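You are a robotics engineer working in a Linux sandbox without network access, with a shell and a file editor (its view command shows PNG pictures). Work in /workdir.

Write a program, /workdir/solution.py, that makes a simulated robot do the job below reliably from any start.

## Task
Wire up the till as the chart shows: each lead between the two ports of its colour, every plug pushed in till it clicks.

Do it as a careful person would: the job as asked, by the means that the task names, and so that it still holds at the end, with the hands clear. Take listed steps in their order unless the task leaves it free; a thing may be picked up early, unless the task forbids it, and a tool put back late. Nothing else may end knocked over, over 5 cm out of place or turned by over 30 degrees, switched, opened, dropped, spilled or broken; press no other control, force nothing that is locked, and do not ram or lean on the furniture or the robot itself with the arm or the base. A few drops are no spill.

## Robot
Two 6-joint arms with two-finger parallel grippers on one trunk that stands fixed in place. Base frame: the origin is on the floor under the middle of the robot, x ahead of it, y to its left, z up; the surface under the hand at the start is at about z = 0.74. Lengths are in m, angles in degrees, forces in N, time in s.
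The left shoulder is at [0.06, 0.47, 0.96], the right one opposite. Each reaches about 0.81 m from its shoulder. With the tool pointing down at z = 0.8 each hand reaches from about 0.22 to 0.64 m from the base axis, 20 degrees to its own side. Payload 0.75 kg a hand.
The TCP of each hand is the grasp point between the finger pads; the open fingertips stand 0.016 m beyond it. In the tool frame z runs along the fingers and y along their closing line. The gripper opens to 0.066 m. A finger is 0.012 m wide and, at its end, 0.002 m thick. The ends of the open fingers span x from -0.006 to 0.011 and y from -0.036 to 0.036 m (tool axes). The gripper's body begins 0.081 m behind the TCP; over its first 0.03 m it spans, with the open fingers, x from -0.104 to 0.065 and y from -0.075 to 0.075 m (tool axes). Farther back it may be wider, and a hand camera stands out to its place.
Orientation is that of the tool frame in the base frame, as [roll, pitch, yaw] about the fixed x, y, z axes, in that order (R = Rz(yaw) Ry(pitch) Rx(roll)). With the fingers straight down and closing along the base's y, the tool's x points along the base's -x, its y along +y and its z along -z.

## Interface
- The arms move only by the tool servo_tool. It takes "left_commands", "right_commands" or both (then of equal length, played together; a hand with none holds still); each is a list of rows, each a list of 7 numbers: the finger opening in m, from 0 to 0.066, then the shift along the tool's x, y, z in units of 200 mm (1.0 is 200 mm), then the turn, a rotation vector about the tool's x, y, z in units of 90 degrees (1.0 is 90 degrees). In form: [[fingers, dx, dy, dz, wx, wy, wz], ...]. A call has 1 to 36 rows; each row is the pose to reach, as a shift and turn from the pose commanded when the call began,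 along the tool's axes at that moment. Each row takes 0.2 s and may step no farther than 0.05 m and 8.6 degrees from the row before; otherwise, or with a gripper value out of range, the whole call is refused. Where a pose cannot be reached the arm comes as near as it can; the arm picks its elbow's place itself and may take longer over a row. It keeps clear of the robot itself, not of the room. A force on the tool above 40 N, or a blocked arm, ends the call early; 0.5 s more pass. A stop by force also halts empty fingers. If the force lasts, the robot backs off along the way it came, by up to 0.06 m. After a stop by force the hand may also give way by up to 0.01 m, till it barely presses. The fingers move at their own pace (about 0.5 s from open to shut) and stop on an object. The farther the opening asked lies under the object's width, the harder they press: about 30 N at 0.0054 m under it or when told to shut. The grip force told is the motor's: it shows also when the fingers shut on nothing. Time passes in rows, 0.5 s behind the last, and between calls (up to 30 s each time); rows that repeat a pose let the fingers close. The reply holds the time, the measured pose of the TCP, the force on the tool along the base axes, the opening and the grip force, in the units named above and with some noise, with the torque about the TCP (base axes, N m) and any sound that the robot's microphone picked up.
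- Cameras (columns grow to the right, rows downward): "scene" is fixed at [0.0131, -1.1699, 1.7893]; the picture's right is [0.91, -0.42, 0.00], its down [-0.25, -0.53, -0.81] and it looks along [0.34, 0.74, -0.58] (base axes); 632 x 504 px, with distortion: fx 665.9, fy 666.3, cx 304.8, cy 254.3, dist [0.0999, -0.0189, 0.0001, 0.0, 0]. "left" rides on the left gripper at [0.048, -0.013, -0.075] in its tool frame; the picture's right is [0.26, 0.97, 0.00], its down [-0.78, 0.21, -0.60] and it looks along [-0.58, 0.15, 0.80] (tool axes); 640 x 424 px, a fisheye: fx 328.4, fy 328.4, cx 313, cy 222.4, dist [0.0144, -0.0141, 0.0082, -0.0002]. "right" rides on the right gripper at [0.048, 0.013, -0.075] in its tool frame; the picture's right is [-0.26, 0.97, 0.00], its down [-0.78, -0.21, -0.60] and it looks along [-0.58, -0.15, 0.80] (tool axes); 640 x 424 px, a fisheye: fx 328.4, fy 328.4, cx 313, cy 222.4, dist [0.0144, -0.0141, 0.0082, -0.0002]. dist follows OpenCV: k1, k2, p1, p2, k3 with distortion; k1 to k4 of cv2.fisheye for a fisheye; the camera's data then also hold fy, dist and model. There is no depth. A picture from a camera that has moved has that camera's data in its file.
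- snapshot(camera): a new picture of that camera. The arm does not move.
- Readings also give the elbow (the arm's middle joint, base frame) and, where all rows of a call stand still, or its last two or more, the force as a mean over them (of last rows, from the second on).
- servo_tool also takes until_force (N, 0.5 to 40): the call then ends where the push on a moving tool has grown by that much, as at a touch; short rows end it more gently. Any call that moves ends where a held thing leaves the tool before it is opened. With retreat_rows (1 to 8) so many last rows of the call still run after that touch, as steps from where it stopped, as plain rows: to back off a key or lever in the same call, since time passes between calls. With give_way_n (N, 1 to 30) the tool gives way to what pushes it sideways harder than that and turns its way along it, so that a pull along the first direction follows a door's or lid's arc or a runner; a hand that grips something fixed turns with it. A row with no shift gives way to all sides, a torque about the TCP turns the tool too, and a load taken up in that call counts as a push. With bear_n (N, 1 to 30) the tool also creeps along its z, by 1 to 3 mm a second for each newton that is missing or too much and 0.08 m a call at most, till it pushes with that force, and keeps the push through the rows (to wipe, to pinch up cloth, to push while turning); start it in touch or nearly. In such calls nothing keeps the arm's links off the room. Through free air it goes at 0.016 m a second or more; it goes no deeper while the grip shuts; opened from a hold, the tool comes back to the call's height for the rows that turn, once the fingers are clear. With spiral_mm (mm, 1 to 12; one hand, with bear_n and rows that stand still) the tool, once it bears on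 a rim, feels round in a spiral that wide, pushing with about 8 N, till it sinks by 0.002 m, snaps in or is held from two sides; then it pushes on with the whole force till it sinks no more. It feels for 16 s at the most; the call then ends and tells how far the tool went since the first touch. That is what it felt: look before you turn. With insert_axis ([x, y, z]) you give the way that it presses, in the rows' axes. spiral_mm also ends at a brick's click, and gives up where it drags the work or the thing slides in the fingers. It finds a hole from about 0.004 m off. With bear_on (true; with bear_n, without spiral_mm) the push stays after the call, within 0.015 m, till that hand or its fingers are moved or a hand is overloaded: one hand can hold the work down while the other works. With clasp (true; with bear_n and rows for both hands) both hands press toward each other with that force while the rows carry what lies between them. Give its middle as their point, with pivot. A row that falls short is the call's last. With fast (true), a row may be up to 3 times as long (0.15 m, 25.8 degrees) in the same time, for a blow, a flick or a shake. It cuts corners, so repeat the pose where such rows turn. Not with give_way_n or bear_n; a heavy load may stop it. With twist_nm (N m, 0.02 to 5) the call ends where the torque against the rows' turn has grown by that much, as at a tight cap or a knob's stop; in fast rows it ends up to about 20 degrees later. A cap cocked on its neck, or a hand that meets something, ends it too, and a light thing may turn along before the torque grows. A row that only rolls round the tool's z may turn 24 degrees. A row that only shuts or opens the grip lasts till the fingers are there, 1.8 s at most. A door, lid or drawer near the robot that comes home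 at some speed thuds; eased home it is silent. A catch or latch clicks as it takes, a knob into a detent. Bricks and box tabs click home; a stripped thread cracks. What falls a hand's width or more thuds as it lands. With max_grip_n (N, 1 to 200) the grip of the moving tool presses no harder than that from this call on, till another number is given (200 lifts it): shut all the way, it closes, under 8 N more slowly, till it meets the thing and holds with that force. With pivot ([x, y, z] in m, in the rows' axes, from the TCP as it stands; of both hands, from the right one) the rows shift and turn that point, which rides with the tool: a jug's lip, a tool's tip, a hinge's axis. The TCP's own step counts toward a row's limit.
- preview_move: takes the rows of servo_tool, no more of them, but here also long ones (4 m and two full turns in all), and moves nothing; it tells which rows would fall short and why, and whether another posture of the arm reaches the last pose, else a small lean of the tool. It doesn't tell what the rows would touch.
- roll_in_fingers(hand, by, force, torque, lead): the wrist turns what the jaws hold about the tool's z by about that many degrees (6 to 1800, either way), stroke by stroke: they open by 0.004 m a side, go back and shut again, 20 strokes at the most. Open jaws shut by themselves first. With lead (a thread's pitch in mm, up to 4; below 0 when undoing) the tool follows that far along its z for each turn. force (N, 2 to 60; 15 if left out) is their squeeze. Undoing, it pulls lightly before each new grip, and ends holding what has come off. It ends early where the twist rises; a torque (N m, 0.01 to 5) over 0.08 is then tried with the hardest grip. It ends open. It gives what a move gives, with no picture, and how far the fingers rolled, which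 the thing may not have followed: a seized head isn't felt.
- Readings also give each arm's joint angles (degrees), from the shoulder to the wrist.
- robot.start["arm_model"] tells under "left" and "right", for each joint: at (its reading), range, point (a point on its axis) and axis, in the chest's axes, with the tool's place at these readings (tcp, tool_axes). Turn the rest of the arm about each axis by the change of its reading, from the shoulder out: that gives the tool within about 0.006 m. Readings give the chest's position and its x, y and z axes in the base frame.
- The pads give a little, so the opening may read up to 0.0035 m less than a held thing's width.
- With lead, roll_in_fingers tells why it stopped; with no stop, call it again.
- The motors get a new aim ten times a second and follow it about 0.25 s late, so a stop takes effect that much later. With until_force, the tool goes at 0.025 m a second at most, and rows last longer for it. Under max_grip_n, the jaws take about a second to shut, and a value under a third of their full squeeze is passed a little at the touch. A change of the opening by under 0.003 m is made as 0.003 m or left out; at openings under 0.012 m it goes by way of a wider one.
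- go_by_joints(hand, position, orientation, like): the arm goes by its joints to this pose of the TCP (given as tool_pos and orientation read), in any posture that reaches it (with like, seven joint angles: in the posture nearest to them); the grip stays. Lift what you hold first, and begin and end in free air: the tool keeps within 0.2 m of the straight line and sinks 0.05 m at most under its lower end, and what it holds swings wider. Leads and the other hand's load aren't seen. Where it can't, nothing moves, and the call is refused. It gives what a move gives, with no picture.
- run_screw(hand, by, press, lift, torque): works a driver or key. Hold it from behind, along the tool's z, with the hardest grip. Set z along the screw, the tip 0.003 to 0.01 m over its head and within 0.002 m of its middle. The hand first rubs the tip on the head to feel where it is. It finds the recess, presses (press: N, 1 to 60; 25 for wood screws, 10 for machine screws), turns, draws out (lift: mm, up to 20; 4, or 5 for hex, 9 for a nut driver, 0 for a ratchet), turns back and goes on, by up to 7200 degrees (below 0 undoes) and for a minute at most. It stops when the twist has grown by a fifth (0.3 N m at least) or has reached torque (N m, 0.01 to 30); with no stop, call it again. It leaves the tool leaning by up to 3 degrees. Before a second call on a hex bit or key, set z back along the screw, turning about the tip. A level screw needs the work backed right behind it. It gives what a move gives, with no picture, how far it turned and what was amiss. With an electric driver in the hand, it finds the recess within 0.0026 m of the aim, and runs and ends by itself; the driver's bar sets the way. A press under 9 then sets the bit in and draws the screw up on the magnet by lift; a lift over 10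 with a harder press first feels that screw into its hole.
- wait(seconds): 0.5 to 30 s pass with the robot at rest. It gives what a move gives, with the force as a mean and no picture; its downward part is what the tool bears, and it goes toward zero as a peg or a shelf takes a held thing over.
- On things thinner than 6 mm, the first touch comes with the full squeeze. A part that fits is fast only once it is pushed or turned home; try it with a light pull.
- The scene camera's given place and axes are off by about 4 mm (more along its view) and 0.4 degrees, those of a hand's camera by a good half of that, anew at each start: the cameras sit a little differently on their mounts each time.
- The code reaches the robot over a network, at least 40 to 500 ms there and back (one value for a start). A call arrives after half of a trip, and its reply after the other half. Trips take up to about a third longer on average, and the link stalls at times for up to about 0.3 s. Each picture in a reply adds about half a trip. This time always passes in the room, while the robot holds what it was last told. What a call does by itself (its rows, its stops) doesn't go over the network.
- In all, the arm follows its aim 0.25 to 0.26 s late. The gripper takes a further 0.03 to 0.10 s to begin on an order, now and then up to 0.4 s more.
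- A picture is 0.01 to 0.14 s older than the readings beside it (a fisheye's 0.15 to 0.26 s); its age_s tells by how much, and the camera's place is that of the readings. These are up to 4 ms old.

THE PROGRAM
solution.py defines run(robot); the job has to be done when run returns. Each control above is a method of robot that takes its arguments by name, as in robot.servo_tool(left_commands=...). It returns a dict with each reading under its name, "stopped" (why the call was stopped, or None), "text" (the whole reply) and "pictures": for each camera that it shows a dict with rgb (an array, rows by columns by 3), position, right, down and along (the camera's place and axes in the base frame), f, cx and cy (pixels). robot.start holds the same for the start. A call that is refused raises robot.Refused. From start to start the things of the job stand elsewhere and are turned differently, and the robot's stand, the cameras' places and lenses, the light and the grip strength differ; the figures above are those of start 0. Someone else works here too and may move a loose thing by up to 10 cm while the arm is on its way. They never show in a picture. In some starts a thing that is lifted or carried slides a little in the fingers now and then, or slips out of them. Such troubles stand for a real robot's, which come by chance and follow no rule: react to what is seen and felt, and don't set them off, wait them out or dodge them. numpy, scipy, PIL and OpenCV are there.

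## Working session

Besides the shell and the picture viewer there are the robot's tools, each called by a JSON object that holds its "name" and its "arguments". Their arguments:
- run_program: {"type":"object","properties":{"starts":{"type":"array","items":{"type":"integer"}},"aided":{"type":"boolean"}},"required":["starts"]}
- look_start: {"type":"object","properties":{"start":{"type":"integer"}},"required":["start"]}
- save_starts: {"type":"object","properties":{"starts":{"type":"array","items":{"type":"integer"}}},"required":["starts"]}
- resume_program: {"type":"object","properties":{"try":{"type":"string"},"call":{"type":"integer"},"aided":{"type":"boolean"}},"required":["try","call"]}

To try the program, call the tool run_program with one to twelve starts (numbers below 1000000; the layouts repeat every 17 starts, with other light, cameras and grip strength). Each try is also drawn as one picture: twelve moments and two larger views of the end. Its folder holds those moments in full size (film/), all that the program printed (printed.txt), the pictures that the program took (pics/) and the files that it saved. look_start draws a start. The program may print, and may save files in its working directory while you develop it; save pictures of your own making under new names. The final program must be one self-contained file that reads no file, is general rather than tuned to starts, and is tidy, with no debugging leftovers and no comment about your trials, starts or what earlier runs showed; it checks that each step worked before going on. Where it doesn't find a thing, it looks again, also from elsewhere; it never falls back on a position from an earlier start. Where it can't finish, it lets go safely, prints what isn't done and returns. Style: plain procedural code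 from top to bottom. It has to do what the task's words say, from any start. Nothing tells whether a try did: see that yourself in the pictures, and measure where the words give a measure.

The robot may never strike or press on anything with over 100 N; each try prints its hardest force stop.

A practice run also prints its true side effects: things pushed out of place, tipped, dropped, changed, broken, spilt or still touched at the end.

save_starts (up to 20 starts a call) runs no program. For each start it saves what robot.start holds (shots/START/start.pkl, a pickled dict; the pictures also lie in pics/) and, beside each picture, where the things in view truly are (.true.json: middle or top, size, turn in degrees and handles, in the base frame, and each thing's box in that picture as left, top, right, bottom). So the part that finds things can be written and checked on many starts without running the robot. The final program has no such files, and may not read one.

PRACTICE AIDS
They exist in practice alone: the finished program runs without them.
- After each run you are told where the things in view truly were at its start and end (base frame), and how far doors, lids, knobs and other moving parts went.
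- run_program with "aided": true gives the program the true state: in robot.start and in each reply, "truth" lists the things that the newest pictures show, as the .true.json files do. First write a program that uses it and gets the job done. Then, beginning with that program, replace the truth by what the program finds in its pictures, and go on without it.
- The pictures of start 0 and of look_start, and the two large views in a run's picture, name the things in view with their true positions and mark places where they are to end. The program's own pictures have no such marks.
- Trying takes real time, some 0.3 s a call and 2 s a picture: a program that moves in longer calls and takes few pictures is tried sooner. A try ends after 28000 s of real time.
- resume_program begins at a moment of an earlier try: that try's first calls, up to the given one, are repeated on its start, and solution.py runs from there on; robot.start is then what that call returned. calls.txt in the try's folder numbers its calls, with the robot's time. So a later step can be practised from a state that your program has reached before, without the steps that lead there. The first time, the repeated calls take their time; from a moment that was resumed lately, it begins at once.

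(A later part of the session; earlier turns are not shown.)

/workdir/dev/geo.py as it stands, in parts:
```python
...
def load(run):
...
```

```bash
mkdir -p /workdir/src; cd /workdir; cat > src/a_head.py <<'E'
"""Wire up the till: each of the four leads goes between the two ports of its colour."""
import cv2
import numpy as np
from scipy import ndimage
from scipy.optimize import least_squares
from scipy.spatial.transform import Rotation

HANDS = ("left", "right")
COLOURS = ("yellow", "red", "blue", "green")
TABLE_Z = 0.74
PORT_Z = 0.785
RAD = np.pi / 180

# A plug's frame lies in the middle of its body: x toward the tip, y across its wide side.
BODY = {"yellow": (0.015, 0.0085, 0.0065), "red": (0.015, 0.0065, 0.0065),
        "blue": (0.015, 0.0085, 0.0065), "green": (0.015, 0.0105, 0.0065)}
TIP = {"yellow": 0.013, "red": 0.010, "blue": 0.009, "green": 0.009}
ROUNDING = 0.003
BOOT = (0.011, 0.0046, 0.0026)  # length, radius at the body, radius at the cord

# A port's frame lies in the middle of its coloured plate: x into the device, z up.
PLATE = (0.01485, 0.01085, 0.0036)  # half width, half height, corner radius
HOLE = {"yellow": (0.0073, 0.0054, 0.0002), "red": (0.0038, 0.0039, 0.0037),
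        "blue": (0.0073, 0.0037, 0.0002), "green": (0.0084, 0.0038, 0.0002)}

WOOD = np.array([130.0, 104.0, 72.0])
HUE = {"yellow": (41, 66, 0.55), "red": (-18, 13, 0.42),  # from, to, least saturation
       "blue": (205, 240, 0.42), "green": (110, 165, 0.36)}
TINT = {"yellow": (0, 1, -1.2), "red": (1, -1.15, 0), "blue": (-0.5, -0.5, 1), "green": (-1, 1, 0)}

ARM = {}


# ---------------------------------------------------------------- geometry

def rot_x(a):
    c, s = np.cos(a), np.sin(a)
    return np.array([[1, 0, 0], [0, c, -s], [0, s, c]])


def rot_y(a):
    c, s = np.cos(a), np.sin(a)
    return np.array([[c, 0, s], [0, 1, 0], [-s, 0, c]])


def rot_z(a):
    c, s = np.cos(a), np.sin(a)
    return np.array([[c, -s, 0], [s, c, 0], [0, 0, 1]])


def frame(place=(0, 0, 0), turn=np.eye(3)):
    pose = np.eye(4)
    pose[:3, :3], pose[:3, 3] = turn, place
    return pose


def twist_frame(twist):
    return frame(twist[:3], cv2.Rodrigues(np.array(twist[3:], float))[0])


def frame_twist(pose):
    return np.r_[pose[:3, 3], Rotation.from_matrix(pose[:3, :3]).as_rotvec()]


def inverse(pose):
    return frame(-pose[:3, 3] @ pose[:3, :3], pose[:3, :3].T)


def shifted(pose, shift):
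    """The pose moved along the base axes."""
    return frame(pose[:3, 3] + shift, pose[:3, :3])


def apply(pose, points):
    return points @ pose[:3, :3].T + pose[:3, 3]


def heading(pose):
    return np.arctan2(pose[1, 0], pose[0, 0])


def gap(a, b):
    return np.linalg.norm(a[:3, 3] - b[:3, 3])


def unit(v):
    return v / (np.linalg.norm(v, axis=-1, keepdims=True) + 1e-12)


# ---------------------------------------------------------------- the arms' kinematics

def read_pose(reply, hand):
    turn = Rotation.from_euler("xyz", reply[hand + "_orientation"], degrees=True)
    return frame(reply[hand + "_tool_pos"], turn.as_matrix())


def camera_pose(picture):
    u, _, v = np.linalg.svd(np.array([picture["right"], picture["down"], picture["along"]]).T)
    return frame(picture["position"], u @ v)


def set_up_arm(start, hand):
    model = start["arm_model"][hand]
    shoulder, elbow, wrist = np.array(model["point"])[[1, 3, 5]]
    upper = elbow - shoulder
    arm = ARM[hand] = {
        "sign": np.sign(model["axis"][0][2]),
        "shoulder": shoulder + start["chest position"],
        "upper": np.linalg.norm(upper),
        "fore": np.linalg.norm(wrist - elbow),
        "tool": np.linalg.norm(model["tcp"] - wrist),
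        "crank": np.arctan2(np.hypot(*upper[:2]), upper[2]) - model["at"][1] * RAD,
        "errors": np.zeros(17),
        "gain": wood_gain(start["pictures"][hand]["rgb"]),
        "opening": start[hand + "_gripper_width"],
        "aim": read_pose(start, hand),
        "lag": np.array([[-0.13, -0.55, -0.4, -0.15, -0.1, -0.2], [0.17, 1.3, 0.4, 0.1, 0.2, 0.2]]) * RAD}
    arm["mount"] = inverse(arm["aim"]) @ camera_pose(start["pictures"][hand])
    arm["joints"] = joints_for(hand, arm["aim"])


def pose_for(hand, q):
    arm = ARM[hand]
    s, turn = arm["sign"], rot_z(arm["sign"] * q[0])
    place = arm["shoulder"] + (turn @ rot_y(q[1] + arm["crank"]))[:, 2] * arm["upper"]
    turn = turn @ rot_y(q[1] + q[2])
    place = place + turn[:, 2] * arm["fore"]
    turn = turn @ rot_z(s * q[3]) @ rot_y(q[4]) @ rot_z(s * q[5])
    return frame(place + turn[:, 2] * arm["tool"], turn)


def joints_for(hand, pose):
    """Joint angles with the elbow up; beyond its reach the arm is stretched toward the pose."""
    arm = ARM[hand]
    s, a, b = arm["sign"], arm["upper"], arm["fore"]
    wrist = pose[:3, 3] - pose[:3, 2] * arm["tool"] - arm["shoulder"]
    waist = np.arctan2(wrist[1], wrist[0])
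    bend = np.arccos(np.clip((wrist @ wrist - a * a - b * b) / (2 * a * b), -1, 1))
    lean = np.arctan2(np.hypot(*wrist[:2]), wrist[2]) - np.arctan2(b * np.sin(bend), a + b * np.cos(bend))
    m = (rot_z(waist) @ rot_y(lean + bend)).T @ pose[:3, :3]
    return np.array([s * waist, lean - arm["crank"], bend + arm["crank"], s * np.arctan2(m[1, 2], m[0, 2]),
                     np.arccos(np.clip(m[2, 2], -1, 1)), s * np.arctan2(m[2, 1], -m[2, 0])])


def base_error(hand, errors):
    shoulder = frame(ARM[hand]["shoulder"])
    return shoulder @ twist_frame(np.r_[errors[12:], 0]) @ inverse(shoulder)


def true_tool(hand, q=None, errors=None):
    """Where the tool really is at these readings. The errors: 6 joint offsets, 6 of the camera's mount, 5 of the base."""
    q = ARM[hand]["joints"] if q is None else q
    errors = ARM[hand]["errors"] if errors is None else errors
    return base_error(hand, errors) @ pose_for(hand, q + errors[:6])


def true_camera(hand, q, errors=None):
    errors = ARM[hand]["errors"] if errors is None else errors
    return true_tool(hand, q, errors) @ ARM[hand]["mount"] @ twist_frame(errors[6:12])


def readings_for(hand, pose):
    """What the joints read when the tool really is at this pose."""
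    errors = ARM[hand]["errors"]
    return joints_for(hand, inverse(base_error(hand, errors)) @ pose) - errors[:6]


E
cat > src/b_vision.py <<'E'
# ---------------------------------------------------------------- pictures

def wood_gain(rgb):
    """Gains for red, green and blue that give the table top its usual colour."""
    hue, sat, value = cv2.split(cv2.cvtColor(np.float32(rgb) / 255, cv2.COLOR_RGB2HSV))
    wood = np.float32(rgb[(hue > 22) & (hue < 44) & (sat > 0.18) & (sat < 0.62) & (value > 0.25) & (value < 0.95)])
    return WOOD / WOOD[1] / np.median(wood / wood[:, 1:2], axis=0) if len(wood) > 2000 else np.ones(3)


def fisheye(lens, angle):
    k, a2 = lens["dist"], angle * angle
    return 1 + a2 * (k[0] + a2 * (k[1] + a2 * (k[2] + a2 * k[3])))


def to_rays(lens, pixels):
    flat = (pixels - [lens["cx"], lens["cy"]]) / [lens["f"], lens["fy"]]
    angle = radius = np.linalg.norm(flat, axis=-1, keepdims=True)
    for _ in range(4):
        angle = radius / fisheye(lens, angle)
    return np.concatenate([unit(flat) * np.sin(angle), np.cos(angle)], axis=-1)


def to_pixels(lens, points):
    angle = np.arccos(np.clip(unit(points)[..., 2:], -1, 1))
    return unit(points[..., :2]) * angle * fisheye(lens, angle) * [lens["f"], lens["fy"]] + [lens["cx"], lens["cy"]]


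def sample(image, pixels, outside=0.0):
    return ndimage.map_coordinates(np.float32(image), [pixels[..., 1], pixels[..., 0]], order=1, cval=outside)


def outline(image, mask, colour):
    """Points on the rim of a colour's patches, to a fraction of a pixel, with their outward directions."""
    rows, cols = np.nonzero(mask & ~ndimage.binary_erosion(mask, border_value=1))
    down, right = np.gradient(cv2.GaussianBlur(np.float32(mask), (0, 0), 1.2))
    out = -np.c_[right[rows, cols], down[rows, cols]]
    keep = np.linalg.norm(out, axis=1) > 0.08
    points, out = np.c_[cols, rows][keep].astype(float), unit(out[keep])
    tint = cv2.GaussianBlur(image @ np.float32(TINT[colour]), (0, 0), 0.6)
    steps = np.linspace(-3, 3, 13)
    for _ in range(2):
        across = sample(tint, points[:, None] + steps[:, None] * out[:, None])
        low = across[:, -3:].mean(axis=1)
        rise = np.maximum(across[:, :3].mean(axis=1) - low, 1e-3)
        share = np.clip((across - low[:, None]) / rise[:, None], -0.1, 1.1)
        move = 0.5 * (share.sum(axis=1) - share[:, 0] / 2 - share[:, -1] / 2) - 3
        points = points + np.clip(move, -2, 2)[:, None] * out
    keep = (rise > 10) & (abs(move) < 0.7) & (points > 4).all(axis=1) & (points < np.array(mask.shape[::-1]) - 5).all(axis=1)
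    return points[keep], out[keep]


def make_view(hand, picture):
    arm = ARM[hand]
    lens = {key: picture[key] for key in ("f", "fy", "cx", "cy", "dist")}
    image = np.float32(picture["rgb"] * arm["gain"])
    hue, sat, value = cv2.split(cv2.cvtColor(cv2.GaussianBlur(image, (0, 0), 0.7) / 255, cv2.COLOR_RGB2HSV))
    view = {"hand": hand, "lens": lens, "mask": {}, "edges": {}, "sat": sat, "value": value,
            "joints": joints_for(hand, camera_pose(picture) @ inverse(arm["mount"]))}
    for colour, (first, last, least) in HUE.items():
        mask = ((hue - first) % 360 < last - first) & (sat > least) & (sat * value > 0.07)
        points, out = outline(image, mask, colour)
        rays = to_rays(lens, points)
        view["mask"][colour] = mask
        view["edges"][colour] = rays, unit(to_rays(lens, points + out) - rays)
    view["camera"] = true_camera(hand, view["joints"])
    return view


# ---------------------------------------------------------------- fitting plugs and ports to outlines

def box_distance(points, half, rounding):
    over = abs(points) - np.array(half) + rounding
    return np.linalg.norm(np.maximum(over, 0), axis=-1) + np.minimum(over.max(axis=-1), 0) - rounding


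def plug_distance(colour, points):
    behind = -points[..., 0] - BODY[colour][0]
    cone = np.hypot(points[..., 1], points[..., 2]) - BOOT[1] + (BOOT[1] - BOOT[2]) * behind / BOOT[0]
    boot = np.maximum(cone, np.maximum(behind - BOOT[0], -behind - 0.002))
    return np.minimum(box_distance(points, BODY[colour], ROUNDING), boot)


def slope(distance, points):
    return unit(np.stack([distance(points + d) - distance(points - d) for d in np.eye(points.shape[1]) * 2e-4], axis=1))


def plug_rim(colour, eye, rays):
    """For each ray: by how much it misses the plug, where it comes nearest, and the outward direction there."""
    depth, span = -rays @ eye, 0.03
    for count in (21, 7, 7):
        trials = depth[:, None] + np.linspace(-span, span, count)
        miss = plug_distance(colour, eye + trials[..., None] * rays[:, None])
        depth, span = trials[np.arange(len(rays)), miss.argmin(axis=1)], 2 * span / (count - 1)
    points = eye + depth[:, None] * rays
    out = slope(lambda p: plug_distance(colour, p), points)
    out = unit(out - rays * np.sum(out * rays, axis=1, keepdims=True))
    on_plug = points[:, 0] > 0.002 - BODY[colour][0] - BOOT[0]
    return np.where(on_plug, miss.min(axis=1) + 0.0008 * depth, 1.0), points, out


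def plate_distance(colour, points):
    return np.maximum(box_distance(points, PLATE[:2], PLATE[2]), -box_distance(points, HOLE[colour][:2], HOLE[colour][2]))


def plate_rim(colour, eye, rays):
    depth = -eye[0] / np.maximum(rays[:, 0], 1e-3)
    points = eye + depth[:, None] * rays
    flat = np.c_[np.zeros(len(rays)), slope(lambda p: plate_distance(colour, p), points[:, 1:])]
    out = unit(np.cross(np.cross([1, 0, 0], flat), rays))
    lean = np.sum(out * flat, axis=1)
    return plate_distance(colour, points[:, 1:]) * abs(lean) - 0.0009 * depth, points, out * np.sign(lean)[:, None]


def fit(view, colour, rim, guess, spread, gates=(6, 4, 3, 2, 1.5, 1.5), start=None):
    """Moves a pose till its shape lies on the colour's outline. The spread tells how far (m) and by how
    many degrees it may be off the guess, along its own axes. Gives the pose and the length of rim matched (m)."""
    rays, outs = view["edges"][colour]
    pose = guess if start is None else start
    toward = apply(inverse(view["camera"]), pose[:3, 3])
    near = (np.linalg.norm(np.cross(rays, toward), axis=1) < 0.036) & (rays @ toward > 0)
    rays, outs = rays[near], outs[near]
    pixel = np.linalg.norm(toward) / view["lens"]["f"]
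    firmness = 1 / (np.array(spread) * [1, 1, 1, RAD, RAD, RAD]) ** 2
    if len(rays) < 12:
        return pose, 0.0
    for gate in gates:
        camera = inverse(pose) @ view["camera"]
        miss, points, out = rim(colour, camera[:3, 3], rays @ camera[:3, :3].T)
        agrees = np.sum(out * (outs @ camera[:3, :3].T), axis=1) > 0.7
        weight = agrees * np.clip(1 - (miss / pixel / gate) ** 2, 0, 1) ** 2
        rows = np.c_[out, np.cross(points, out)]
        weighted = rows.T * weight / (0.8 * pixel) ** 2
        off = frame_twist(inverse(guess) @ pose)
        pose = pose @ twist_frame(np.linalg.solve(weighted @ rows + np.diag(firmness), weighted @ miss - firmness * off))
    return pose, np.sum(weight > 0.2) * pixel


def plug_points(colour):
    """Points whose hulls make up a plug's body and its boot."""
    corners = np.array(np.meshgrid([-1, 1], [-1, 1], [-1, 1])).reshape(3, -1).T
    body = (corners[:, None] * (np.array(BODY[colour]) - 0.002 * (1 - np.eye(3)))).reshape(-1, 3)
    ring = np.array([[0, np.cos(a), np.sin(a)] for a in np.arange(8) * np.pi / 4])
    back = np.array([-BODY[colour][0], 0, 0])
    return body, np.vstack([back + ring * BOOT[1], back - [BOOT[0], 0, 0] + ring * BOOT[2]])


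def lying_plug(colour, x, y, yaw, on_side):
    return frame([x, y, TABLE_Z + BODY[colour][1 if on_side else 2]], rot_z(yaw) @ rot_x(on_side * np.pi / 2))


def draw_hull(shape, pixels):
    canvas = np.zeros(shape, np.uint8)
    cv2.fillConvexPoly(canvas, cv2.convexHull(np.int32(np.round(pixels * 8))), 1, shift=3)
    return canvas


def match_plug(view, colour, spot, free):
    """The likeliest poses of a plug lying near a spot on the table, by matching its silhouette to the free mask."""
    eye, step = view["camera"][:3, 3], 0.001
    along = unit(spot - eye)
    right = unit(np.cross(along, view["camera"][:3, 1]))
    axes = np.array([right, np.cross(along, right)])
    grid = (np.stack(np.meshgrid(np.arange(101), np.arange(101)), axis=-1) - 50) * step
    patch = sample(free, to_pixels(view["lens"], apply(inverse(view["camera"]), spot + grid @ axes)))
    found = []
    for on_side in (False, True)[:1 + (colour != "red")]:
        for yaw in np.arange(0, 360, 12) * RAD:
            pose = lying_plug(colour, *spot[:2], yaw, on_side)
            ways = [apply(pose, part) - eye for part in plug_points(colour)]
            body, boot = [draw_hull((71, 71), (w * ((spot - eye) @ along / (w @ along))[:, None]) @ axes.T / step + 35) for w in ways]
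            whole = body | boot
            pattern = np.float32(whole) + 1.5 * (whole - body) - 0.8 * (cv2.dilate(whole, np.ones((7, 7))) - whole)
            _, score, _, best = cv2.minMaxLoc(cv2.matchTemplate(patch, np.float32(pattern), cv2.TM_CCORR))
            way = spot + (np.array(best) - 15) * step @ axes - eye
            place = eye + way * (spot[2] - eye[2]) / way[2]
            found.append((score / pattern.clip(0).sum(), on_side, lying_plug(colour, *place[:2], yaw, on_side)))
    return sorted(found, key=lambda f: -f[0])


def plug_look(view, colour, pose):
    """How well a plug at this pose explains the picture: the share of its body and of its boot in its colour,
    the share of that colour where its metal tip would be, and its silhouette."""
    mask = view["mask"][colour]
    local = inverse(view["camera"]) @ pose
    body, boot = [draw_hull(mask.shape, to_pixels(view["lens"], apply(local, part))) > 0 for part in plug_points(colour)]
    return mask[body].sum() / max(body.sum(), 1), mask[boot & ~body].mean() if (boot & ~body).any() else 1.0, body | boot


def find_plugs(view, colour, rough=False):
    """The plugs of a colour that lie on the table, each as a dict with its pose. Rough: the camera's pose is still in doubt."""
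    free = view["mask"][colour].copy()
    eye, turn = view["camera"][:3, 3], view["camera"][:3, :3]
    thickness = cv2.distanceTransform(np.uint8(free), cv2.DIST_L2, 5)
    rows, cols = np.nonzero((thickness > 2.5) & (thickness >= cv2.dilate(thickness, np.ones((7, 7)))))
    rays = to_rays(view["lens"], np.c_[cols, rows].astype(float)) @ turn.T
    depth = (TABLE_Z + 0.0065 - eye[2]) / np.minimum(rays[:, 2], -1e-3)
    spots, radius = eye + rays * depth[:, None], thickness[rows, cols] * depth / view["lens"]["f"]
    likely = (radius > 0.0042) & (radius < 0.017) & (depth < 0.5) & (rays[:, 2] < -0.3) & (spots[:, 0] < 0.72)
    spread = (0.02, 0.02, 0.02, 4, 4, 20) if rough else (0.01, 0.01, 0.002, 4, 3, 20)
    plugs, tried = [], []
    for i in sorted(np.nonzero(likely)[0], key=lambda i: -radius[i]):
        if not free[rows[i], cols[i]] or any(np.linalg.norm(spots[i] - t) < 0.012 for t in tried):
            continue
        tried.append(spots[i])
        matches, fits = match_plug(view, colour, spots[i], free), []
        for score, on_side, guess in matches:
            if score < max(0.5, matches[0][0] - 0.12) or len(fits) == 4:
                break
            if any(on_side == f["on_side"] and guess[:3, 0] @ f["pose"][:3, 0] > 0.8 for f in fits):
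                continue
            order = [0, 2, 1, 3, 5, 4] if on_side else range(6)
            pose, rim = fit(view, colour, plug_rim, guess, np.array(spread)[order])
            body, boot, shape = plug_look(view, colour, pose)
            off = abs(pose[2, 3] - guess[2, 3]) / spread[2]
            fits.append({"colour": colour, "pose": pose, "on_side": on_side, "rim": rim, "filled": body, "shape": shape,
                         "merit": rim / 0.11 + body + 0.5 * boot - 0.02 * off ** 2 - 0.04 * on_side})
        best = max(fits, key=lambda f: f["merit"], default=None)
        if best and best["rim"] > 0.045 and best["filled"] > 0.7 and free[best["shape"]].mean() > 0.6:
            free &= ~best.pop("shape")
            plugs.append(best)
    return plugs


def find_ports(view, colour, rough=False):
    """The poses of the empty ports of a colour that are wholly in sight."""
    eye, turn = view["camera"][:3, 3], view["camera"][:3, :3]
    labels, _ = ndimage.label(view["mask"][colour])
    ports = []
    for label, box in enumerate(ndimage.find_objects(labels), 1):
        patch = labels[box] == label
        if not 80 < patch.sum() < 12000:
            continue
        pixels = np.argwhere(patch)[:, ::-1] + [box[1].start, box[0].start]
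        hull = cv2.convexHull(np.int32(pixels))
        area = cv2.contourArea(hull) + cv2.arcLength(hull, True) / 2
        ray = turn @ to_rays(view["lens"], pixels.mean(axis=0))
        if not 0.5 < patch.sum() / area < 0.97 or ray[0] < 0.2:
            continue
        fits = []
        for yaw in (0, -25 * RAD, 25 * RAD):
            facing = max(ray @ rot_z(yaw)[:, 0], 0.1)
            place = eye + ray * view["lens"]["f"] * np.sqrt(4 * PLATE[0] * PLATE[1] * facing / area)
            if abs(place[2] - PORT_Z) > 0.06 or not 0.3 < place[0] < 0.75:
                continue
            if not rough:
                place = eye + ray * (PORT_Z - eye[2]) / ray[2] if ray[2] < -0.25 else place
            spread = (0.03, 0.03, 0.03, 4, 4, 15) if rough else (0.02, 0.02, 0.002, 0.3, 0.3, 15)
            pose, rim = fit(view, colour, plate_rim, frame(place, rot_z(yaw)), spread, (8, 5, 3, 2, 1.5, 1.5))
            whole = (cv2.arcLength(hull, True) + 2 * np.sqrt(np.pi * max(area - patch.sum(), 0))) * gap(pose, view["camera"]) / view["lens"]["f"]
            fits.append((rim / whole, pose))
        share, pose = max(fits, key=lambda f: f[0], default=(0, None))
        if share > 0.55 and abs(pose[2, 3] - PORT_Z) < (0.04 if rough else 0.008) and plate_look(view, colour, pose):
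            ports.append(pose)
    return ports


def plate_look(view, colour, pose):
    """Whether the picture shows this colour all over the plate, but neither in its hole nor around it."""
    grid = np.array(np.meshgrid(np.linspace(-0.018, 0.018, 25), np.linspace(-0.014, 0.014, 21))).reshape(2, -1).T
    seen = sample(view["mask"][colour], to_pixels(view["lens"], apply(inverse(view["camera"]) @ pose, np.c_[np.zeros(len(grid)), grid])))
    distance, hole = plate_distance(colour, grid), box_distance(grid, HOLE[colour][:2], HOLE[colour][2]) < -0.0015
    return seen[distance < -0.0015].mean() > 0.88 and seen[hole].mean() < 0.5 and seen[(distance > 0.0015) & ~hole].mean() < 0.25


# ---------------------------------------------------------------- calibration

def group_sightings(views, rough):
    """Gathers what the views show into landmarks: (height, [(view, place in its camera's frame), ...])."""
    marks = []
    for view in views:
        view["camera"] = true_camera(view["hand"], view["joints"])
        for colour in COLOURS:
            sights = [("port", PORT_Z, pose) for pose in find_ports(view, colour, rough)]
            sights += [("plug", TABLE_Z + BODY[colour][1 if p["on_side"] else 2], p["pose"])
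                       for p in find_plugs(view, colour, rough) if p["filled"] > 0.88 and p["rim"] > 0.07]
            for kind, height, pose in sights:
                sight = (view, apply(inverse(view["camera"]), pose[:3, 3]))
                marks.append({"kind": (kind, colour), "height": height, "sights": [sight]})
    return marks


def mark_place(mark):
    return np.median([apply(true_camera(view["hand"], view["joints"]), local) for view, local in mark["sights"]], axis=0)


def merge_marks(marks, reach):
    """Joins sightings of one kind from different views, the nearest first."""
    marks = [dict(mark, place=mark_place(mark)) for mark in marks]
    while True:
        pairs = [(np.linalg.norm(a["place"] - b["place"]) / reach[a["kind"][0]], i, j)
                 for i, a in enumerate(marks) for j, b in enumerate(marks[:i])
                 if a["kind"] == b["kind"] and not any(u is v for u, _ in a["sights"] for v, _ in b["sights"])]
        if not pairs or min(pairs)[0] > 1:
            return marks
        _, i, j = min(pairs)
        other = marks.pop(i)
        marks[j]["sights"] = marks[j]["sights"] + other["sights"]
        marks[j]["place"] = mark_place(marks[j])


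def adjust(views, marks):
    """Finds the arms' errors that make all sightings of each landmark agree."""
    spread = np.r_[np.array([1, 0.7, 0.7, 3, 2, 3]) * RAD, [0.0012] * 3, [0.2 * RAD] * 3, [0.003] * 3, [0.4 * RAD] * 2]
    sights = [(k, next(i for i, v in enumerate(views) if v is view), local)
              for k, mark in enumerate(marks) for view, local in mark["sights"]]
    which, where, local = (np.array(column) for column in zip(*sights))
    heights = np.array([mark["height"] for mark in marks])
    sure = np.array([0.0005 if mark["kind"][0] == "port" else 0.001 for mark in marks])
    ranges = np.linalg.norm(local, axis=1, keepdims=True)
    ways = local / ranges

    def misfit(x):
        errors = dict(zip(HANDS, x.reshape(2, -1) * spread))
        cameras = np.array([true_camera(v["hand"], v["joints"], errors[v["hand"]]) for v in views])[where]
        places = np.einsum("nij,nj->ni", cameras[:, :3, :3], local) + cameras[:, :3, 3]
        along = np.einsum("nij,nj->ni", cameras[:, :3, :3], ways)
        outer = along[:, :, None] * along[:, None, :]
        root = (np.eye(3) - outer) / (0.0003 + 0.0015 * ranges[..., None]) + outer / (0.15 * ranges[..., None] ** 2)
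        info, pull = np.zeros((len(marks), 3, 3)), np.zeros((len(marks), 3))
        info[:, 2, 2], pull[:, 2] = 1 / sure ** 2, heights / sure ** 2
        np.add.at(info, which, root @ root)
        np.add.at(pull, which, np.einsum("nij,nj->ni", root @ root, places))
        best = np.linalg.solve(info, pull[..., None])[..., 0]
        return np.r_[np.einsum("nij,nj->ni", root, places - best[which]).ravel(), (best[:, 2] - heights) / sure, x]

    x = np.concatenate([ARM[hand]["errors"] / spread for hand in HANDS])
    for loss in ("soft_l1", "cauchy"):
        x = least_squares(misfit, x, loss=loss, f_scale=2.0, max_nfev=25).x
    for hand, errors in zip(HANDS, x.reshape(2, -1) * spread):
        ARM[hand]["errors"] = errors
    return np.median(abs(misfit(x)[:3 * len(sights)]))


def calibrate(views):
    """Works out the arms' errors from the plugs and ports in the views. Gives the landmarks."""
    sightings = group_sightings(views, True)
    adjust(views, sightings)
    adjust(views, merge_marks(sightings, {"port": 0.05, "plug": 0.015}))
    adjust(views, merge_marks(sightings, {"port": 0.03, "plug": 0.012}))
    marks = merge_marks(group_sightings(views, False), {"port": 0.02, "plug": 0.008})
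    return marks, adjust(views, marks)


E
cat > dev/lib.py <<'E'
import pickle, time, json, glob, sys
for _f in sorted(glob.glob('/workdir/src/[a-h]_*.py')): exec(compile(open(_f).read(),_f,'exec'))
np.set_printoptions(precision=4,suppress=True,linewidth=200)
def draw(view,rgb,plugs=(),ports=()):
    im=np.ascontiguousarray(rgb[:,:,::-1])
    for p in plugs:
        loc=inverse(view['camera'])@p['pose']
        for part in plug_points(p['colour']):
            cv2.polylines(im,[cv2.convexHull(np.int32(to_pixels(view['lens'],apply(loc,part))*8))],True,(255,255,0) if p.get('on_side') else (255,0,255),1,cv2.LINE_AA,3)
    for T in ports:
        P=np.array([[0,a*PLATE[0],b*PLATE[1]] for a,b in((1,1),(1,-1),(-1,-1),(-1,1))])
        cv2.polylines(im,[np.int32(to_pixels(view['lens'],apply(inverse(view['camera'])@T,P))*8)],True,(255,255,255),1,cv2.LINE_AA,3)
    return im
def sheet(ims,name='out/a.png',c=3):
    ims=list(ims)
    while len(ims)%c: ims.append(ims[0]*0)
    cv2.imwrite(name,np.vstack([np.hstack(ims[i:i+c]) for i in range(0,len(ims),c)]))
E
cat > dev/t9.py <<'E'
exec(open('dev/lib.py').read())
for s in (0,7):
    L=pickle.load(open(f'runs/004_start{s}/log.pkl','rb'))
    for h in HANDS: set_up_arm(L[0],h)
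    print({k:v for k,v in ARM['left'].items() if k in('upper','fore','tool','crank','shoulder')})
    P=[(h,p) for d in L[1:] for h,p in d['pictures'].items()]
    t=time.time(); V=[make_view(h,p) for h,p in P]; print('views',time.time()-t)
    for sub in (V[0::4],V[1::4],V):
        for h in HANDS: ARM[h]['errors']=np.zeros(17)
        t=time.time(); marks,res=calibrate(sub); print('time',time.time()-t,len(marks),'res',res)
        for h in HANDS:
            e=ARM[h]['errors']; print(h,(e[:6]/RAD).round(2),(e[6:9]*1000).round(1),(e[9:12]/RAD).round(2),(e[12:15]*1000).round(1),(e[15:]/RAD).round(2))
        if sub is V:
          for m in sorted(marks,key=lambda m:m['kind']): print('  ',m['kind'],len(m['sights']),mark_place(m),np.std([apply(true_camera(v['hand'],v['joints']),l) for v,l in m['sights']],axis=0)*1000)
E
python3 dev/t9.py
```

```text
{'shoulder': array([0.06  , 0.4701, 0.96  ]), 'upper': np.float64(0.3059001634520649), 'fore': np.float64(0.3000341813860548), 'tool': np.float64(0.199714521254715), 'crank': np.float64(0.1959258533561935)}
views 1.328273057937622
time 15.640531063079834 15 res 0.15475791201779115
left [-1.24  0.    0.17  4.68 -1.08 -0.78] [-1.7  0.1  2.5] [-0.02 -0.09 -0.03] [0.2 2.8 0.4] [-0.15 -0.03]
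right [-0.64 -0.1   0.27  1.22 -0.24  2.31] [-0.3  0.1  0.1] [-0.11  0.02  0.03] [-0.2 -2.8 -0.2] [-0.   -0.05]
time 17.58053684234619 12 res 0.19295822890856607
left [-1.1   0.02 -0.2   5.07 -0.58 -0.48] [-1.6 -0.9  2.5] [-0.05 -0.08 -0.02] [ 0.3  4.6 -1. ] [-0.06 -0.24]
right [-0.25  0.12  0.01  1.24 -0.13  2.46] [-0.4  0.3  0.1] [-0.11  0.05  0.06] [-0.3 -4.6 -0. ] [-0.01 -0.1 ]
time 66.39785981178284 16 res 0.17851924949775644
left [-1.39  0.03  0.04  4.88 -0.75 -0.87] [-1.6 -2.2  4.8] [-0.07 -0.06 -0.01] [ 0.2  3.3 -1.1] [-0.35 -0.41]
right [-0.53  0.04 -0.13  1.32  0.04  2.34] [-0.3  0.3  0. ] [-0.13  0.05  0.06] [-0.2 -3.3 -3. ] [-0.07 -0.35]
   ('plug', 'blue') 6 [ 0.3086 -0.0925  0.7462] [0.6767 0.9386 1.8561]
   ('plug', 'blue') 3 [ 0.2604 -0.091   0.7447] [0.5133 0.8573 0.597 ]
   ('plug', 'blue') 1 [ 0.556  -0.0102  0.7496] [0. 0. 0.]
   ('plug', 'green') 16 [ 0.2779 -0.0115  0.7451] [0.7648 1.1505 2.7203]
   ('plug', 'green') 19 [0.3212 0.0096 0.7448] [0.578  0.7033 2.0751]
   ('plug', 'red') 3 [0.3878 0.195  0.7478] [0.1958 0.3153 0.587 ]
   ('plug', 'red') 4 [0.3407 0.1998 0.7482] [0.2998 0.7471 1.103 ]
   ('plug', 'yellow') 18 [0.4519 0.0865 0.7495] [1.3818 1.2837 1.7601]
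   ('plug', 'yellow') 14 [0.407  0.1003 0.7486] [0.8264 1.1678 2.2228]
   ('port', 'blue') 20 [ 0.5191 -0.017   0.786 ] [1.375  1.1094 1.1867]
   ('port', 'blue') 21 [0.4955 0.0992 0.7835] [0.7703 1.7462 0.5614]
   ('port', 'green') 24 [ 0.5199 -0.1571  0.7858] [1.192  0.7367 0.8859]
   ('port', 'green') 20 [ 0.5075 -0.2799  0.7828] [3.5592 4.3942 1.7979]
   ('port', 'red') 13 [0.495  0.1493 0.7839] [0.6264 0.4603 0.5671]
   ('port', 'red') 10 [ 0.5192 -0.0868  0.7861] [2.0519 1.7274 1.5161]
   ('port', 'yellow') 15 [0.4945 0.1994 0.7842] [0.4067 0.503  0.3363]
{'shoulder': array([0.0599, 0.47  , 0.9602]), 'upper': np.float64(0.30581997972663594), 'fore': np.float64(0.2999420444019144), 'tool': np.float64(0.19971544757479326), 'crank': np.float64(0.19610902561584512)}
views 1.1651408672332764
time 14.657822608947754 17 res 0.15896909983853422
left [-0.56 -0.08 -0.2   3.77 -0.38  2.18] [ 1.3 -0.  -2.6] [-0.03 -0.12 -0.14] [-0.1  3.1  2. ] [-0.18 -0.19]
right [-0.88 -0.1   0.48  0.83  1.59 -2.4 ] [-0.4  0.  -0.2] [-0.08 -0.06 -0.04] [ 0.1 -3.1  0.3] [-0.02 -0.07]
time 16.90573763847351 18 res 0.14700759941556862
left [-0.64 -0.43  0.19  3.62 -0.62  2.1 ] [ 1.3  0.6 -1.3] [ 0.05 -0.14 -0.15] [-0.1  2.6  1.1] [-0.14 -0.12]
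right [-0.94  0.15  0.31  0.94  1.56 -2.37] [-0.5 -0.1 -0.1] [-0.09  0.02  0.02] [ 0.1 -2.6  1.1] [-0.16 -0.36]
time 65.72252678871155 19 res 0.1718642397894358
left [-0.58 -0.16 -0.21  3.78 -0.37  2.13] [ 1.1  2.6 -4.8] [ 0.04 -0.14 -0.15] [-0.1  3.2 -1. ] [-0.11 -0.09]
right [-0.82 -0.07  0.44  1.1   1.71 -2.29] [-0.5  0.4 -0.6] [-0.1   0.    0.01] [ 0.1 -3.2 -2.4] [-0.11 -0.59]
   ('plug', 'blue') 4 [ 0.2848 -0.0601  0.7453] [0.651  0.3831 0.9718]
   ('plug', 'blue') 1 [ 0.2366 -0.0563  0.7447] [0. 0. 0.]
   ('plug', 'blue') 1 [ 0.5201 -0.0883  0.7477] [0. 0. 0.]
   ('plug', 'green') 13 [ 0.3393 -0.0711  0.7442] [0.7216 1.5422 1.7388]
   ('plug', 'green') 9 [ 0.3876 -0.0715  0.7452] [1.4235 1.3245 3.5074]
   ('plug', 'red') 14 [0.2335 0.0493 0.7461] [0.7772 0.7188 1.142 ]
   ('plug', 'red') 19 [0.2811 0.0559 0.7466] [0.4489 0.5387 0.8766]
   ('plug', 'red') 2 [0.4926 0.0722 0.7478] [2.1032 1.6589 1.3861]
   ('plug', 'yellow') 25 [0.3868 0.0048 0.7479] [0.6144 0.4587 1.1951]
   ('plug', 'yellow') 26 [ 0.3392 -0.0003  0.7474] [0.5417 0.5201 1.3168]
   ('port', 'blue') 20 [0.4638 0.0221 0.7839] [0.7378 1.1502 0.7638]
   ('port', 'blue') 27 [ 0.4839 -0.0844  0.7867] [1.1937 1.4322 1.0605]
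   ('port', 'green') 1 [ 0.4812 -0.2029  0.7903] [0. 0. 0.]
   ('port', 'green') 18 [ 0.4902 -0.2248  0.7856] [0.6491 0.5437 0.6056]
   ('port', 'green') 7 [ 0.4846 -0.3603  0.7826] [2.1185 1.4784 1.9866]
   ('port', 'red') 11 [0.4639 0.0723 0.7838] [0.4794 0.2125 0.7267]
   ('port', 'red') 4 [ 0.4839 -0.1554  0.7885] [2.0285 2.0612 0.8107]
   ('port', 'yellow') 22 [0.464  0.1223 0.7842] [0.605  0.5532 0.5928]
   ('port', 'yellow') 5 [0.4908 0.2204 0.7873] [0.808  2.2957 0.4234]
```

```bash
cd /workdir && ls -la . src dev runs && cat src/a_head.py
```

```text
.:
total 44
drwxr-xr-x  9 agent agent 4096 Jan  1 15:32 .
drwxr-xr-x 22 root  root  4096 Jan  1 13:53 ..
drwxr-xr-x  2 agent agent 4096 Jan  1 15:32 dev
drwxr-xr-x  2 agent agent 4096 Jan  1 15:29 out
drwxr-xr-x  2 agent agent 4096 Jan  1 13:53 pics
drwxr-xr-x  6 agent agent 4096 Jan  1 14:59 runs
drwxr-xr-x 19 agent agent 4096 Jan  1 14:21 shots
-rw-r--r--  1 agent agent 4966 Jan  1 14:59 solution.py
drwxr-xr-x  2 agent agent 4096 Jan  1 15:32 src
drwxr-xr-x  3 agent agent 4096 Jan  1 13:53 start0

dev:
total 104
drwxr-xr-x 2 agent agent 4096 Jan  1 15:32 .
drwxr-xr-x 9 agent agent 4096 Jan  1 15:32 ..
-rw-r--r-- 1 agent agent 1936 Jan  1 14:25 base.py
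-rw-r--r-- 1 agent agent 3396 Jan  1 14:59 base2.py
-rw-r--r-- 1 agent agent  762 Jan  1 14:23 cam.py
-rw-r--r-- 1 agent agent  996 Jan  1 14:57 col.py
-rw-r--r-- 1 agent agent 1476 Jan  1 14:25 e1.py
-rw-r--r-- 1 agent agent 1570 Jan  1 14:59 e2.py
-rw-r--r-- 1 agent agent  871 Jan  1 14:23 err0.py
-rw-r--r-- 1 agent agent 2121 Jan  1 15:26 geo.py
-rw-r--r-- 1 agent agent 1081 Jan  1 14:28 kin.py
-rw-r--r-- 1 agent agent  998 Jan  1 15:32 lib.py
-rw-r--r-- 1 agent agent  767 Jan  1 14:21 mont.py
-rw-r--r-- 1 agent agent  683 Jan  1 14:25 sheet.py
-rw-r--r-- 1 agent agent  857 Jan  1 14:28 t1.py
-rw-r--r-- 1 agent agent  840 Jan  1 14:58 t2.py
-rw-r--r-- 1 agent agent 1520 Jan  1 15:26 t3.py
-rw-r--r-- 1 agent agent 4781 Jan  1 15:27 t4.py
-rw-r--r-- 1 agent agent 1081 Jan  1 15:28 t5.py
-rw-r--r-- 1 agent agent 2219 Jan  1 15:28 t6.py
-rw-r--r-- 1 agent agent 6829 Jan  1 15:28 t7.py
-rw-r--r-- 1 agent agent  752 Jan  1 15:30 t8.py
-rw-r--r-- 1 agent agent  974 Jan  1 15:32 t9.py
-rw-r--r-- 1 agent agent 2085 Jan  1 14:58 vis.py

runs:
total 24
drwxr-xr-x 6 agent agent 4096 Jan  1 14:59 .
drwxr-xr-x 9 agent agent 4096 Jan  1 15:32 ..
drwxr-xr-x 4 agent agent 4096 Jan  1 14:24 002_start0
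drwxr-xr-x 4 agent agent 4096 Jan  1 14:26 003_start0
drwxr-xr-x 4 agent agent 4096 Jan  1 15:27 004_start0
drwxr-xr-x 4 agent agent 4096 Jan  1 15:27 004_start7

src:
total 36
drwxr-xr-x 2 agent agent  4096 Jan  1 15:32 .
drwxr-xr-x 9 agent agent  4096 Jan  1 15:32 ..
-rw-r--r-- 1 agent agent  6014 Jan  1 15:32 a_head.py
-rw-r--r-- 1 agent agent 18641 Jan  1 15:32 b_vision.py
"""Wire up the till: each of the four leads goes between the two ports of its colour."""
import cv2
import numpy as np
from scipy import ndimage
from scipy.optimize import least_squares
from scipy.spatial.transform import Rotation

HANDS = ("left", "right")
COLOURS = ("yellow", "red", "blue", "green")
TABLE_Z = 0.74
PORT_Z = 0.785
RAD = np.pi / 180

# A plug's frame lies in the middle of its body: x toward the tip, y across its wide side.
BODY = {"yellow": (0.015, 0.0085, 0.0065), "red": (0.015, 0.0065, 0.0065),
        "blue": (0.015, 0.0085, 0.0065), "green": (0.015, 0.0105, 0.0065)}
TIP = {"yellow": 0.013, "red": 0.010, "blue": 0.009, "green": 0.009}
ROUNDING = 0.003
BOOT = (0.011, 0.0046, 0.0026)  # length, radius at the body, radius at the cord

# A port's frame lies in the middle of its coloured plate: x into the device, z up.
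PLATE = (0.01485, 0.01085, 0.0036)  # half width, half height, corner radius
HOLE = {"yellow": (0.0073, 0.0054, 0.0002), "red": (0.0038, 0.0039, 0.0037),
        "blue": (0.0073, 0.0037, 0.0002), "green": (0.0084, 0.0038, 0.0002)}

WOOD = np.array([130.0, 104.0, 72.0])
HUE = {"yellow": (41, 66, 0.55), "red": (-18, 13, 0.42),  # from, to, least saturation
       "blue": (205, 240, 0.42), "green": (110, 165, 0.36)}
TINT = {"yellow": (0, 1, -1.2), "red": (1, -1.15, 0), "blue": (-0.5, -0.5, 1), "green": (-1, 1, 0)}

ARM = {}


# ---------------------------------------------------------------- geometry

def rot_x(a):
    c, s = np.cos(a), np.sin(a)
    return np.array([[1, 0, 0], [0, c, -s], [0, s, c]])


def rot_y(a):
    c, s = np.cos(a), np.sin(a)
    return np.array([[c, 0, s], [0, 1, 0], [-s, 0, c]])


def rot_z(a):
    c, s = np.cos(a), np.sin(a)
    return np.array([[c, -s, 0], [s, c, 0], [0, 0, 1]])


def frame(place=(0, 0, 0), turn=np.eye(3)):
    pose = np.eye(4)
    pose[:3, :3], pose[:3, 3] = turn, place
    return pose


def twist_frame(twist):
    return frame(twist[:3], cv2.Rodrigues(np.array(twist[3:], float))[0])


def frame_twist(pose):
    return np.r_[pose[:3, 3], Rotation.from_matrix(pose[:3, :3]).as_rotvec()]


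def inverse(pose):
    return frame(-pose[:3, 3] @ pose[:3, :3], pose[:3, :3].T)


def shifted(pose, shift):
    """The pose moved along the base axes."""
    return frame(pose[:3, 3] + shift, pose[:3, :3])


def apply(pose, points):
    return points @ pose[:3, :3].T + pose[:3, 3]


def heading(pose):
    return np.arctan2(pose[1, 0], pose[0, 0])


def gap(a, b):
    return np.linalg.norm(a[:3, 3] - b[:3, 3])


def unit(v):
    return v / (np.linalg.norm(v, axis=-1, keepdims=True) + 1e-12)


# ---------------------------------------------------------------- the arms' kinematics

def read_pose(reply, hand):
    turn = Rotation.from_euler("xyz", reply[hand + "_orientation"], degrees=True)
    return frame(reply[hand + "_tool_pos"], turn.as_matrix())


def camera_pose(picture):
    u, _, v = np.linalg.svd(np.array([picture["right"], picture["down"], picture["along"]]).T)
    return frame(picture["position"], u @ v)


def set_up_arm(start, hand):
    model = start["arm_model"][hand]
    shoulder, elbow, wrist = np.array(model["point"])[[1, 3, 5]]
    upper = elbow - shoulder
    arm = ARM[hand] = {
        "sign": np.sign(model["axis"][0][2]),
        "shoulder": shoulder + start["chest position"],
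        "upper": np.linalg.norm(upper),
        "fore": np.linalg.norm(wrist - elbow),
        "tool": np.linalg.norm(model["tcp"] - wrist),
        "crank": np.arctan2(np.hypot(*upper[:2]), upper[2]) - model["at"][1] * RAD,
        "errors": np.zeros(17),
        "gain": wood_gain(start["pictures"][hand]["rgb"]),
        "opening": start[hand + "_gripper_width"],
        "aim": read_pose(start, hand),
        "lag": np.array([[-0.13, -0.55, -0.4, -0.15, -0.1, -0.2], [0.17, 1.3, 0.4, 0.1, 0.2, 0.2]]) * RAD}
    arm["mount"] = inverse(arm["aim"]) @ camera_pose(start["pictures"][hand])
    arm["joints"] = joints_for(hand, arm["aim"])


def pose_for(hand, q):
    arm = ARM[hand]
    s, turn = arm["sign"], rot_z(arm["sign"] * q[0])
    place = arm["shoulder"] + (turn @ rot_y(q[1] + arm["crank"]))[:, 2] * arm["upper"]
    turn = turn @ rot_y(q[1] + q[2])
    place = place + turn[:, 2] * arm["fore"]
    turn = turn @ rot_z(s * q[3]) @ rot_y(q[4]) @ rot_z(s * q[5])
    return frame(place + turn[:, 2] * arm["tool"], turn)


def joints_for(hand, pose):
    """Joint angles with the elbow up; beyond its reach the arm is stretched toward the pose."""
    arm = ARM[hand]
    s, a, b = arm["sign"], arm["upper"], arm["fore"]
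    wrist = pose[:3, 3] - pose[:3, 2] * arm["tool"] - arm["shoulder"]
    waist = np.arctan2(wrist[1], wrist[0])
    bend = np.arccos(np.clip((wrist @ wrist - a * a - b * b) / (2 * a * b), -1, 1))
    lean = np.arctan2(np.hypot(*wrist[:2]), wrist[2]) - np.arctan2(b * np.sin(bend), a + b * np.cos(bend))
    m = (rot_z(waist) @ rot_y(lean + bend)).T @ pose[:3, :3]
    return np.array([s * waist, lean - arm["crank"], bend + arm["crank"], s * np.arctan2(m[1, 2], m[0, 2]),
                     np.arccos(np.clip(m[2, 2], -1, 1)), s * np.arctan2(m[2, 1], -m[2, 0])])


def base_error(hand, errors):
    shoulder = frame(ARM[hand]["shoulder"])
    return shoulder @ twist_frame(np.r_[errors[12:], 0]) @ inverse(shoulder)


def true_tool(hand, q=None, errors=None):
    """Where the tool really is at these readings. The errors: 6 joint offsets, 6 of the camera's mount, 5 of the base."""
    q = ARM[hand]["joints"] if q is None else q
    errors = ARM[hand]["errors"] if errors is None else errors
    return base_error(hand, errors) @ pose_for(hand, q + errors[:6])


def true_camera(hand, q, errors=None):
    errors = ARM[hand]["errors"] if errors is None else errors
    return true_tool(hand, q, errors) @ ARM[hand]["mount"] @ twist_frame(errors[6:12])


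def readings_for(hand, pose):
    """What the joints read when the tool really is at this pose."""
    errors = ARM[hand]["errors"]
    return joints_for(hand, inverse(base_error(hand, errors)) @ pose) - errors[:6]
```

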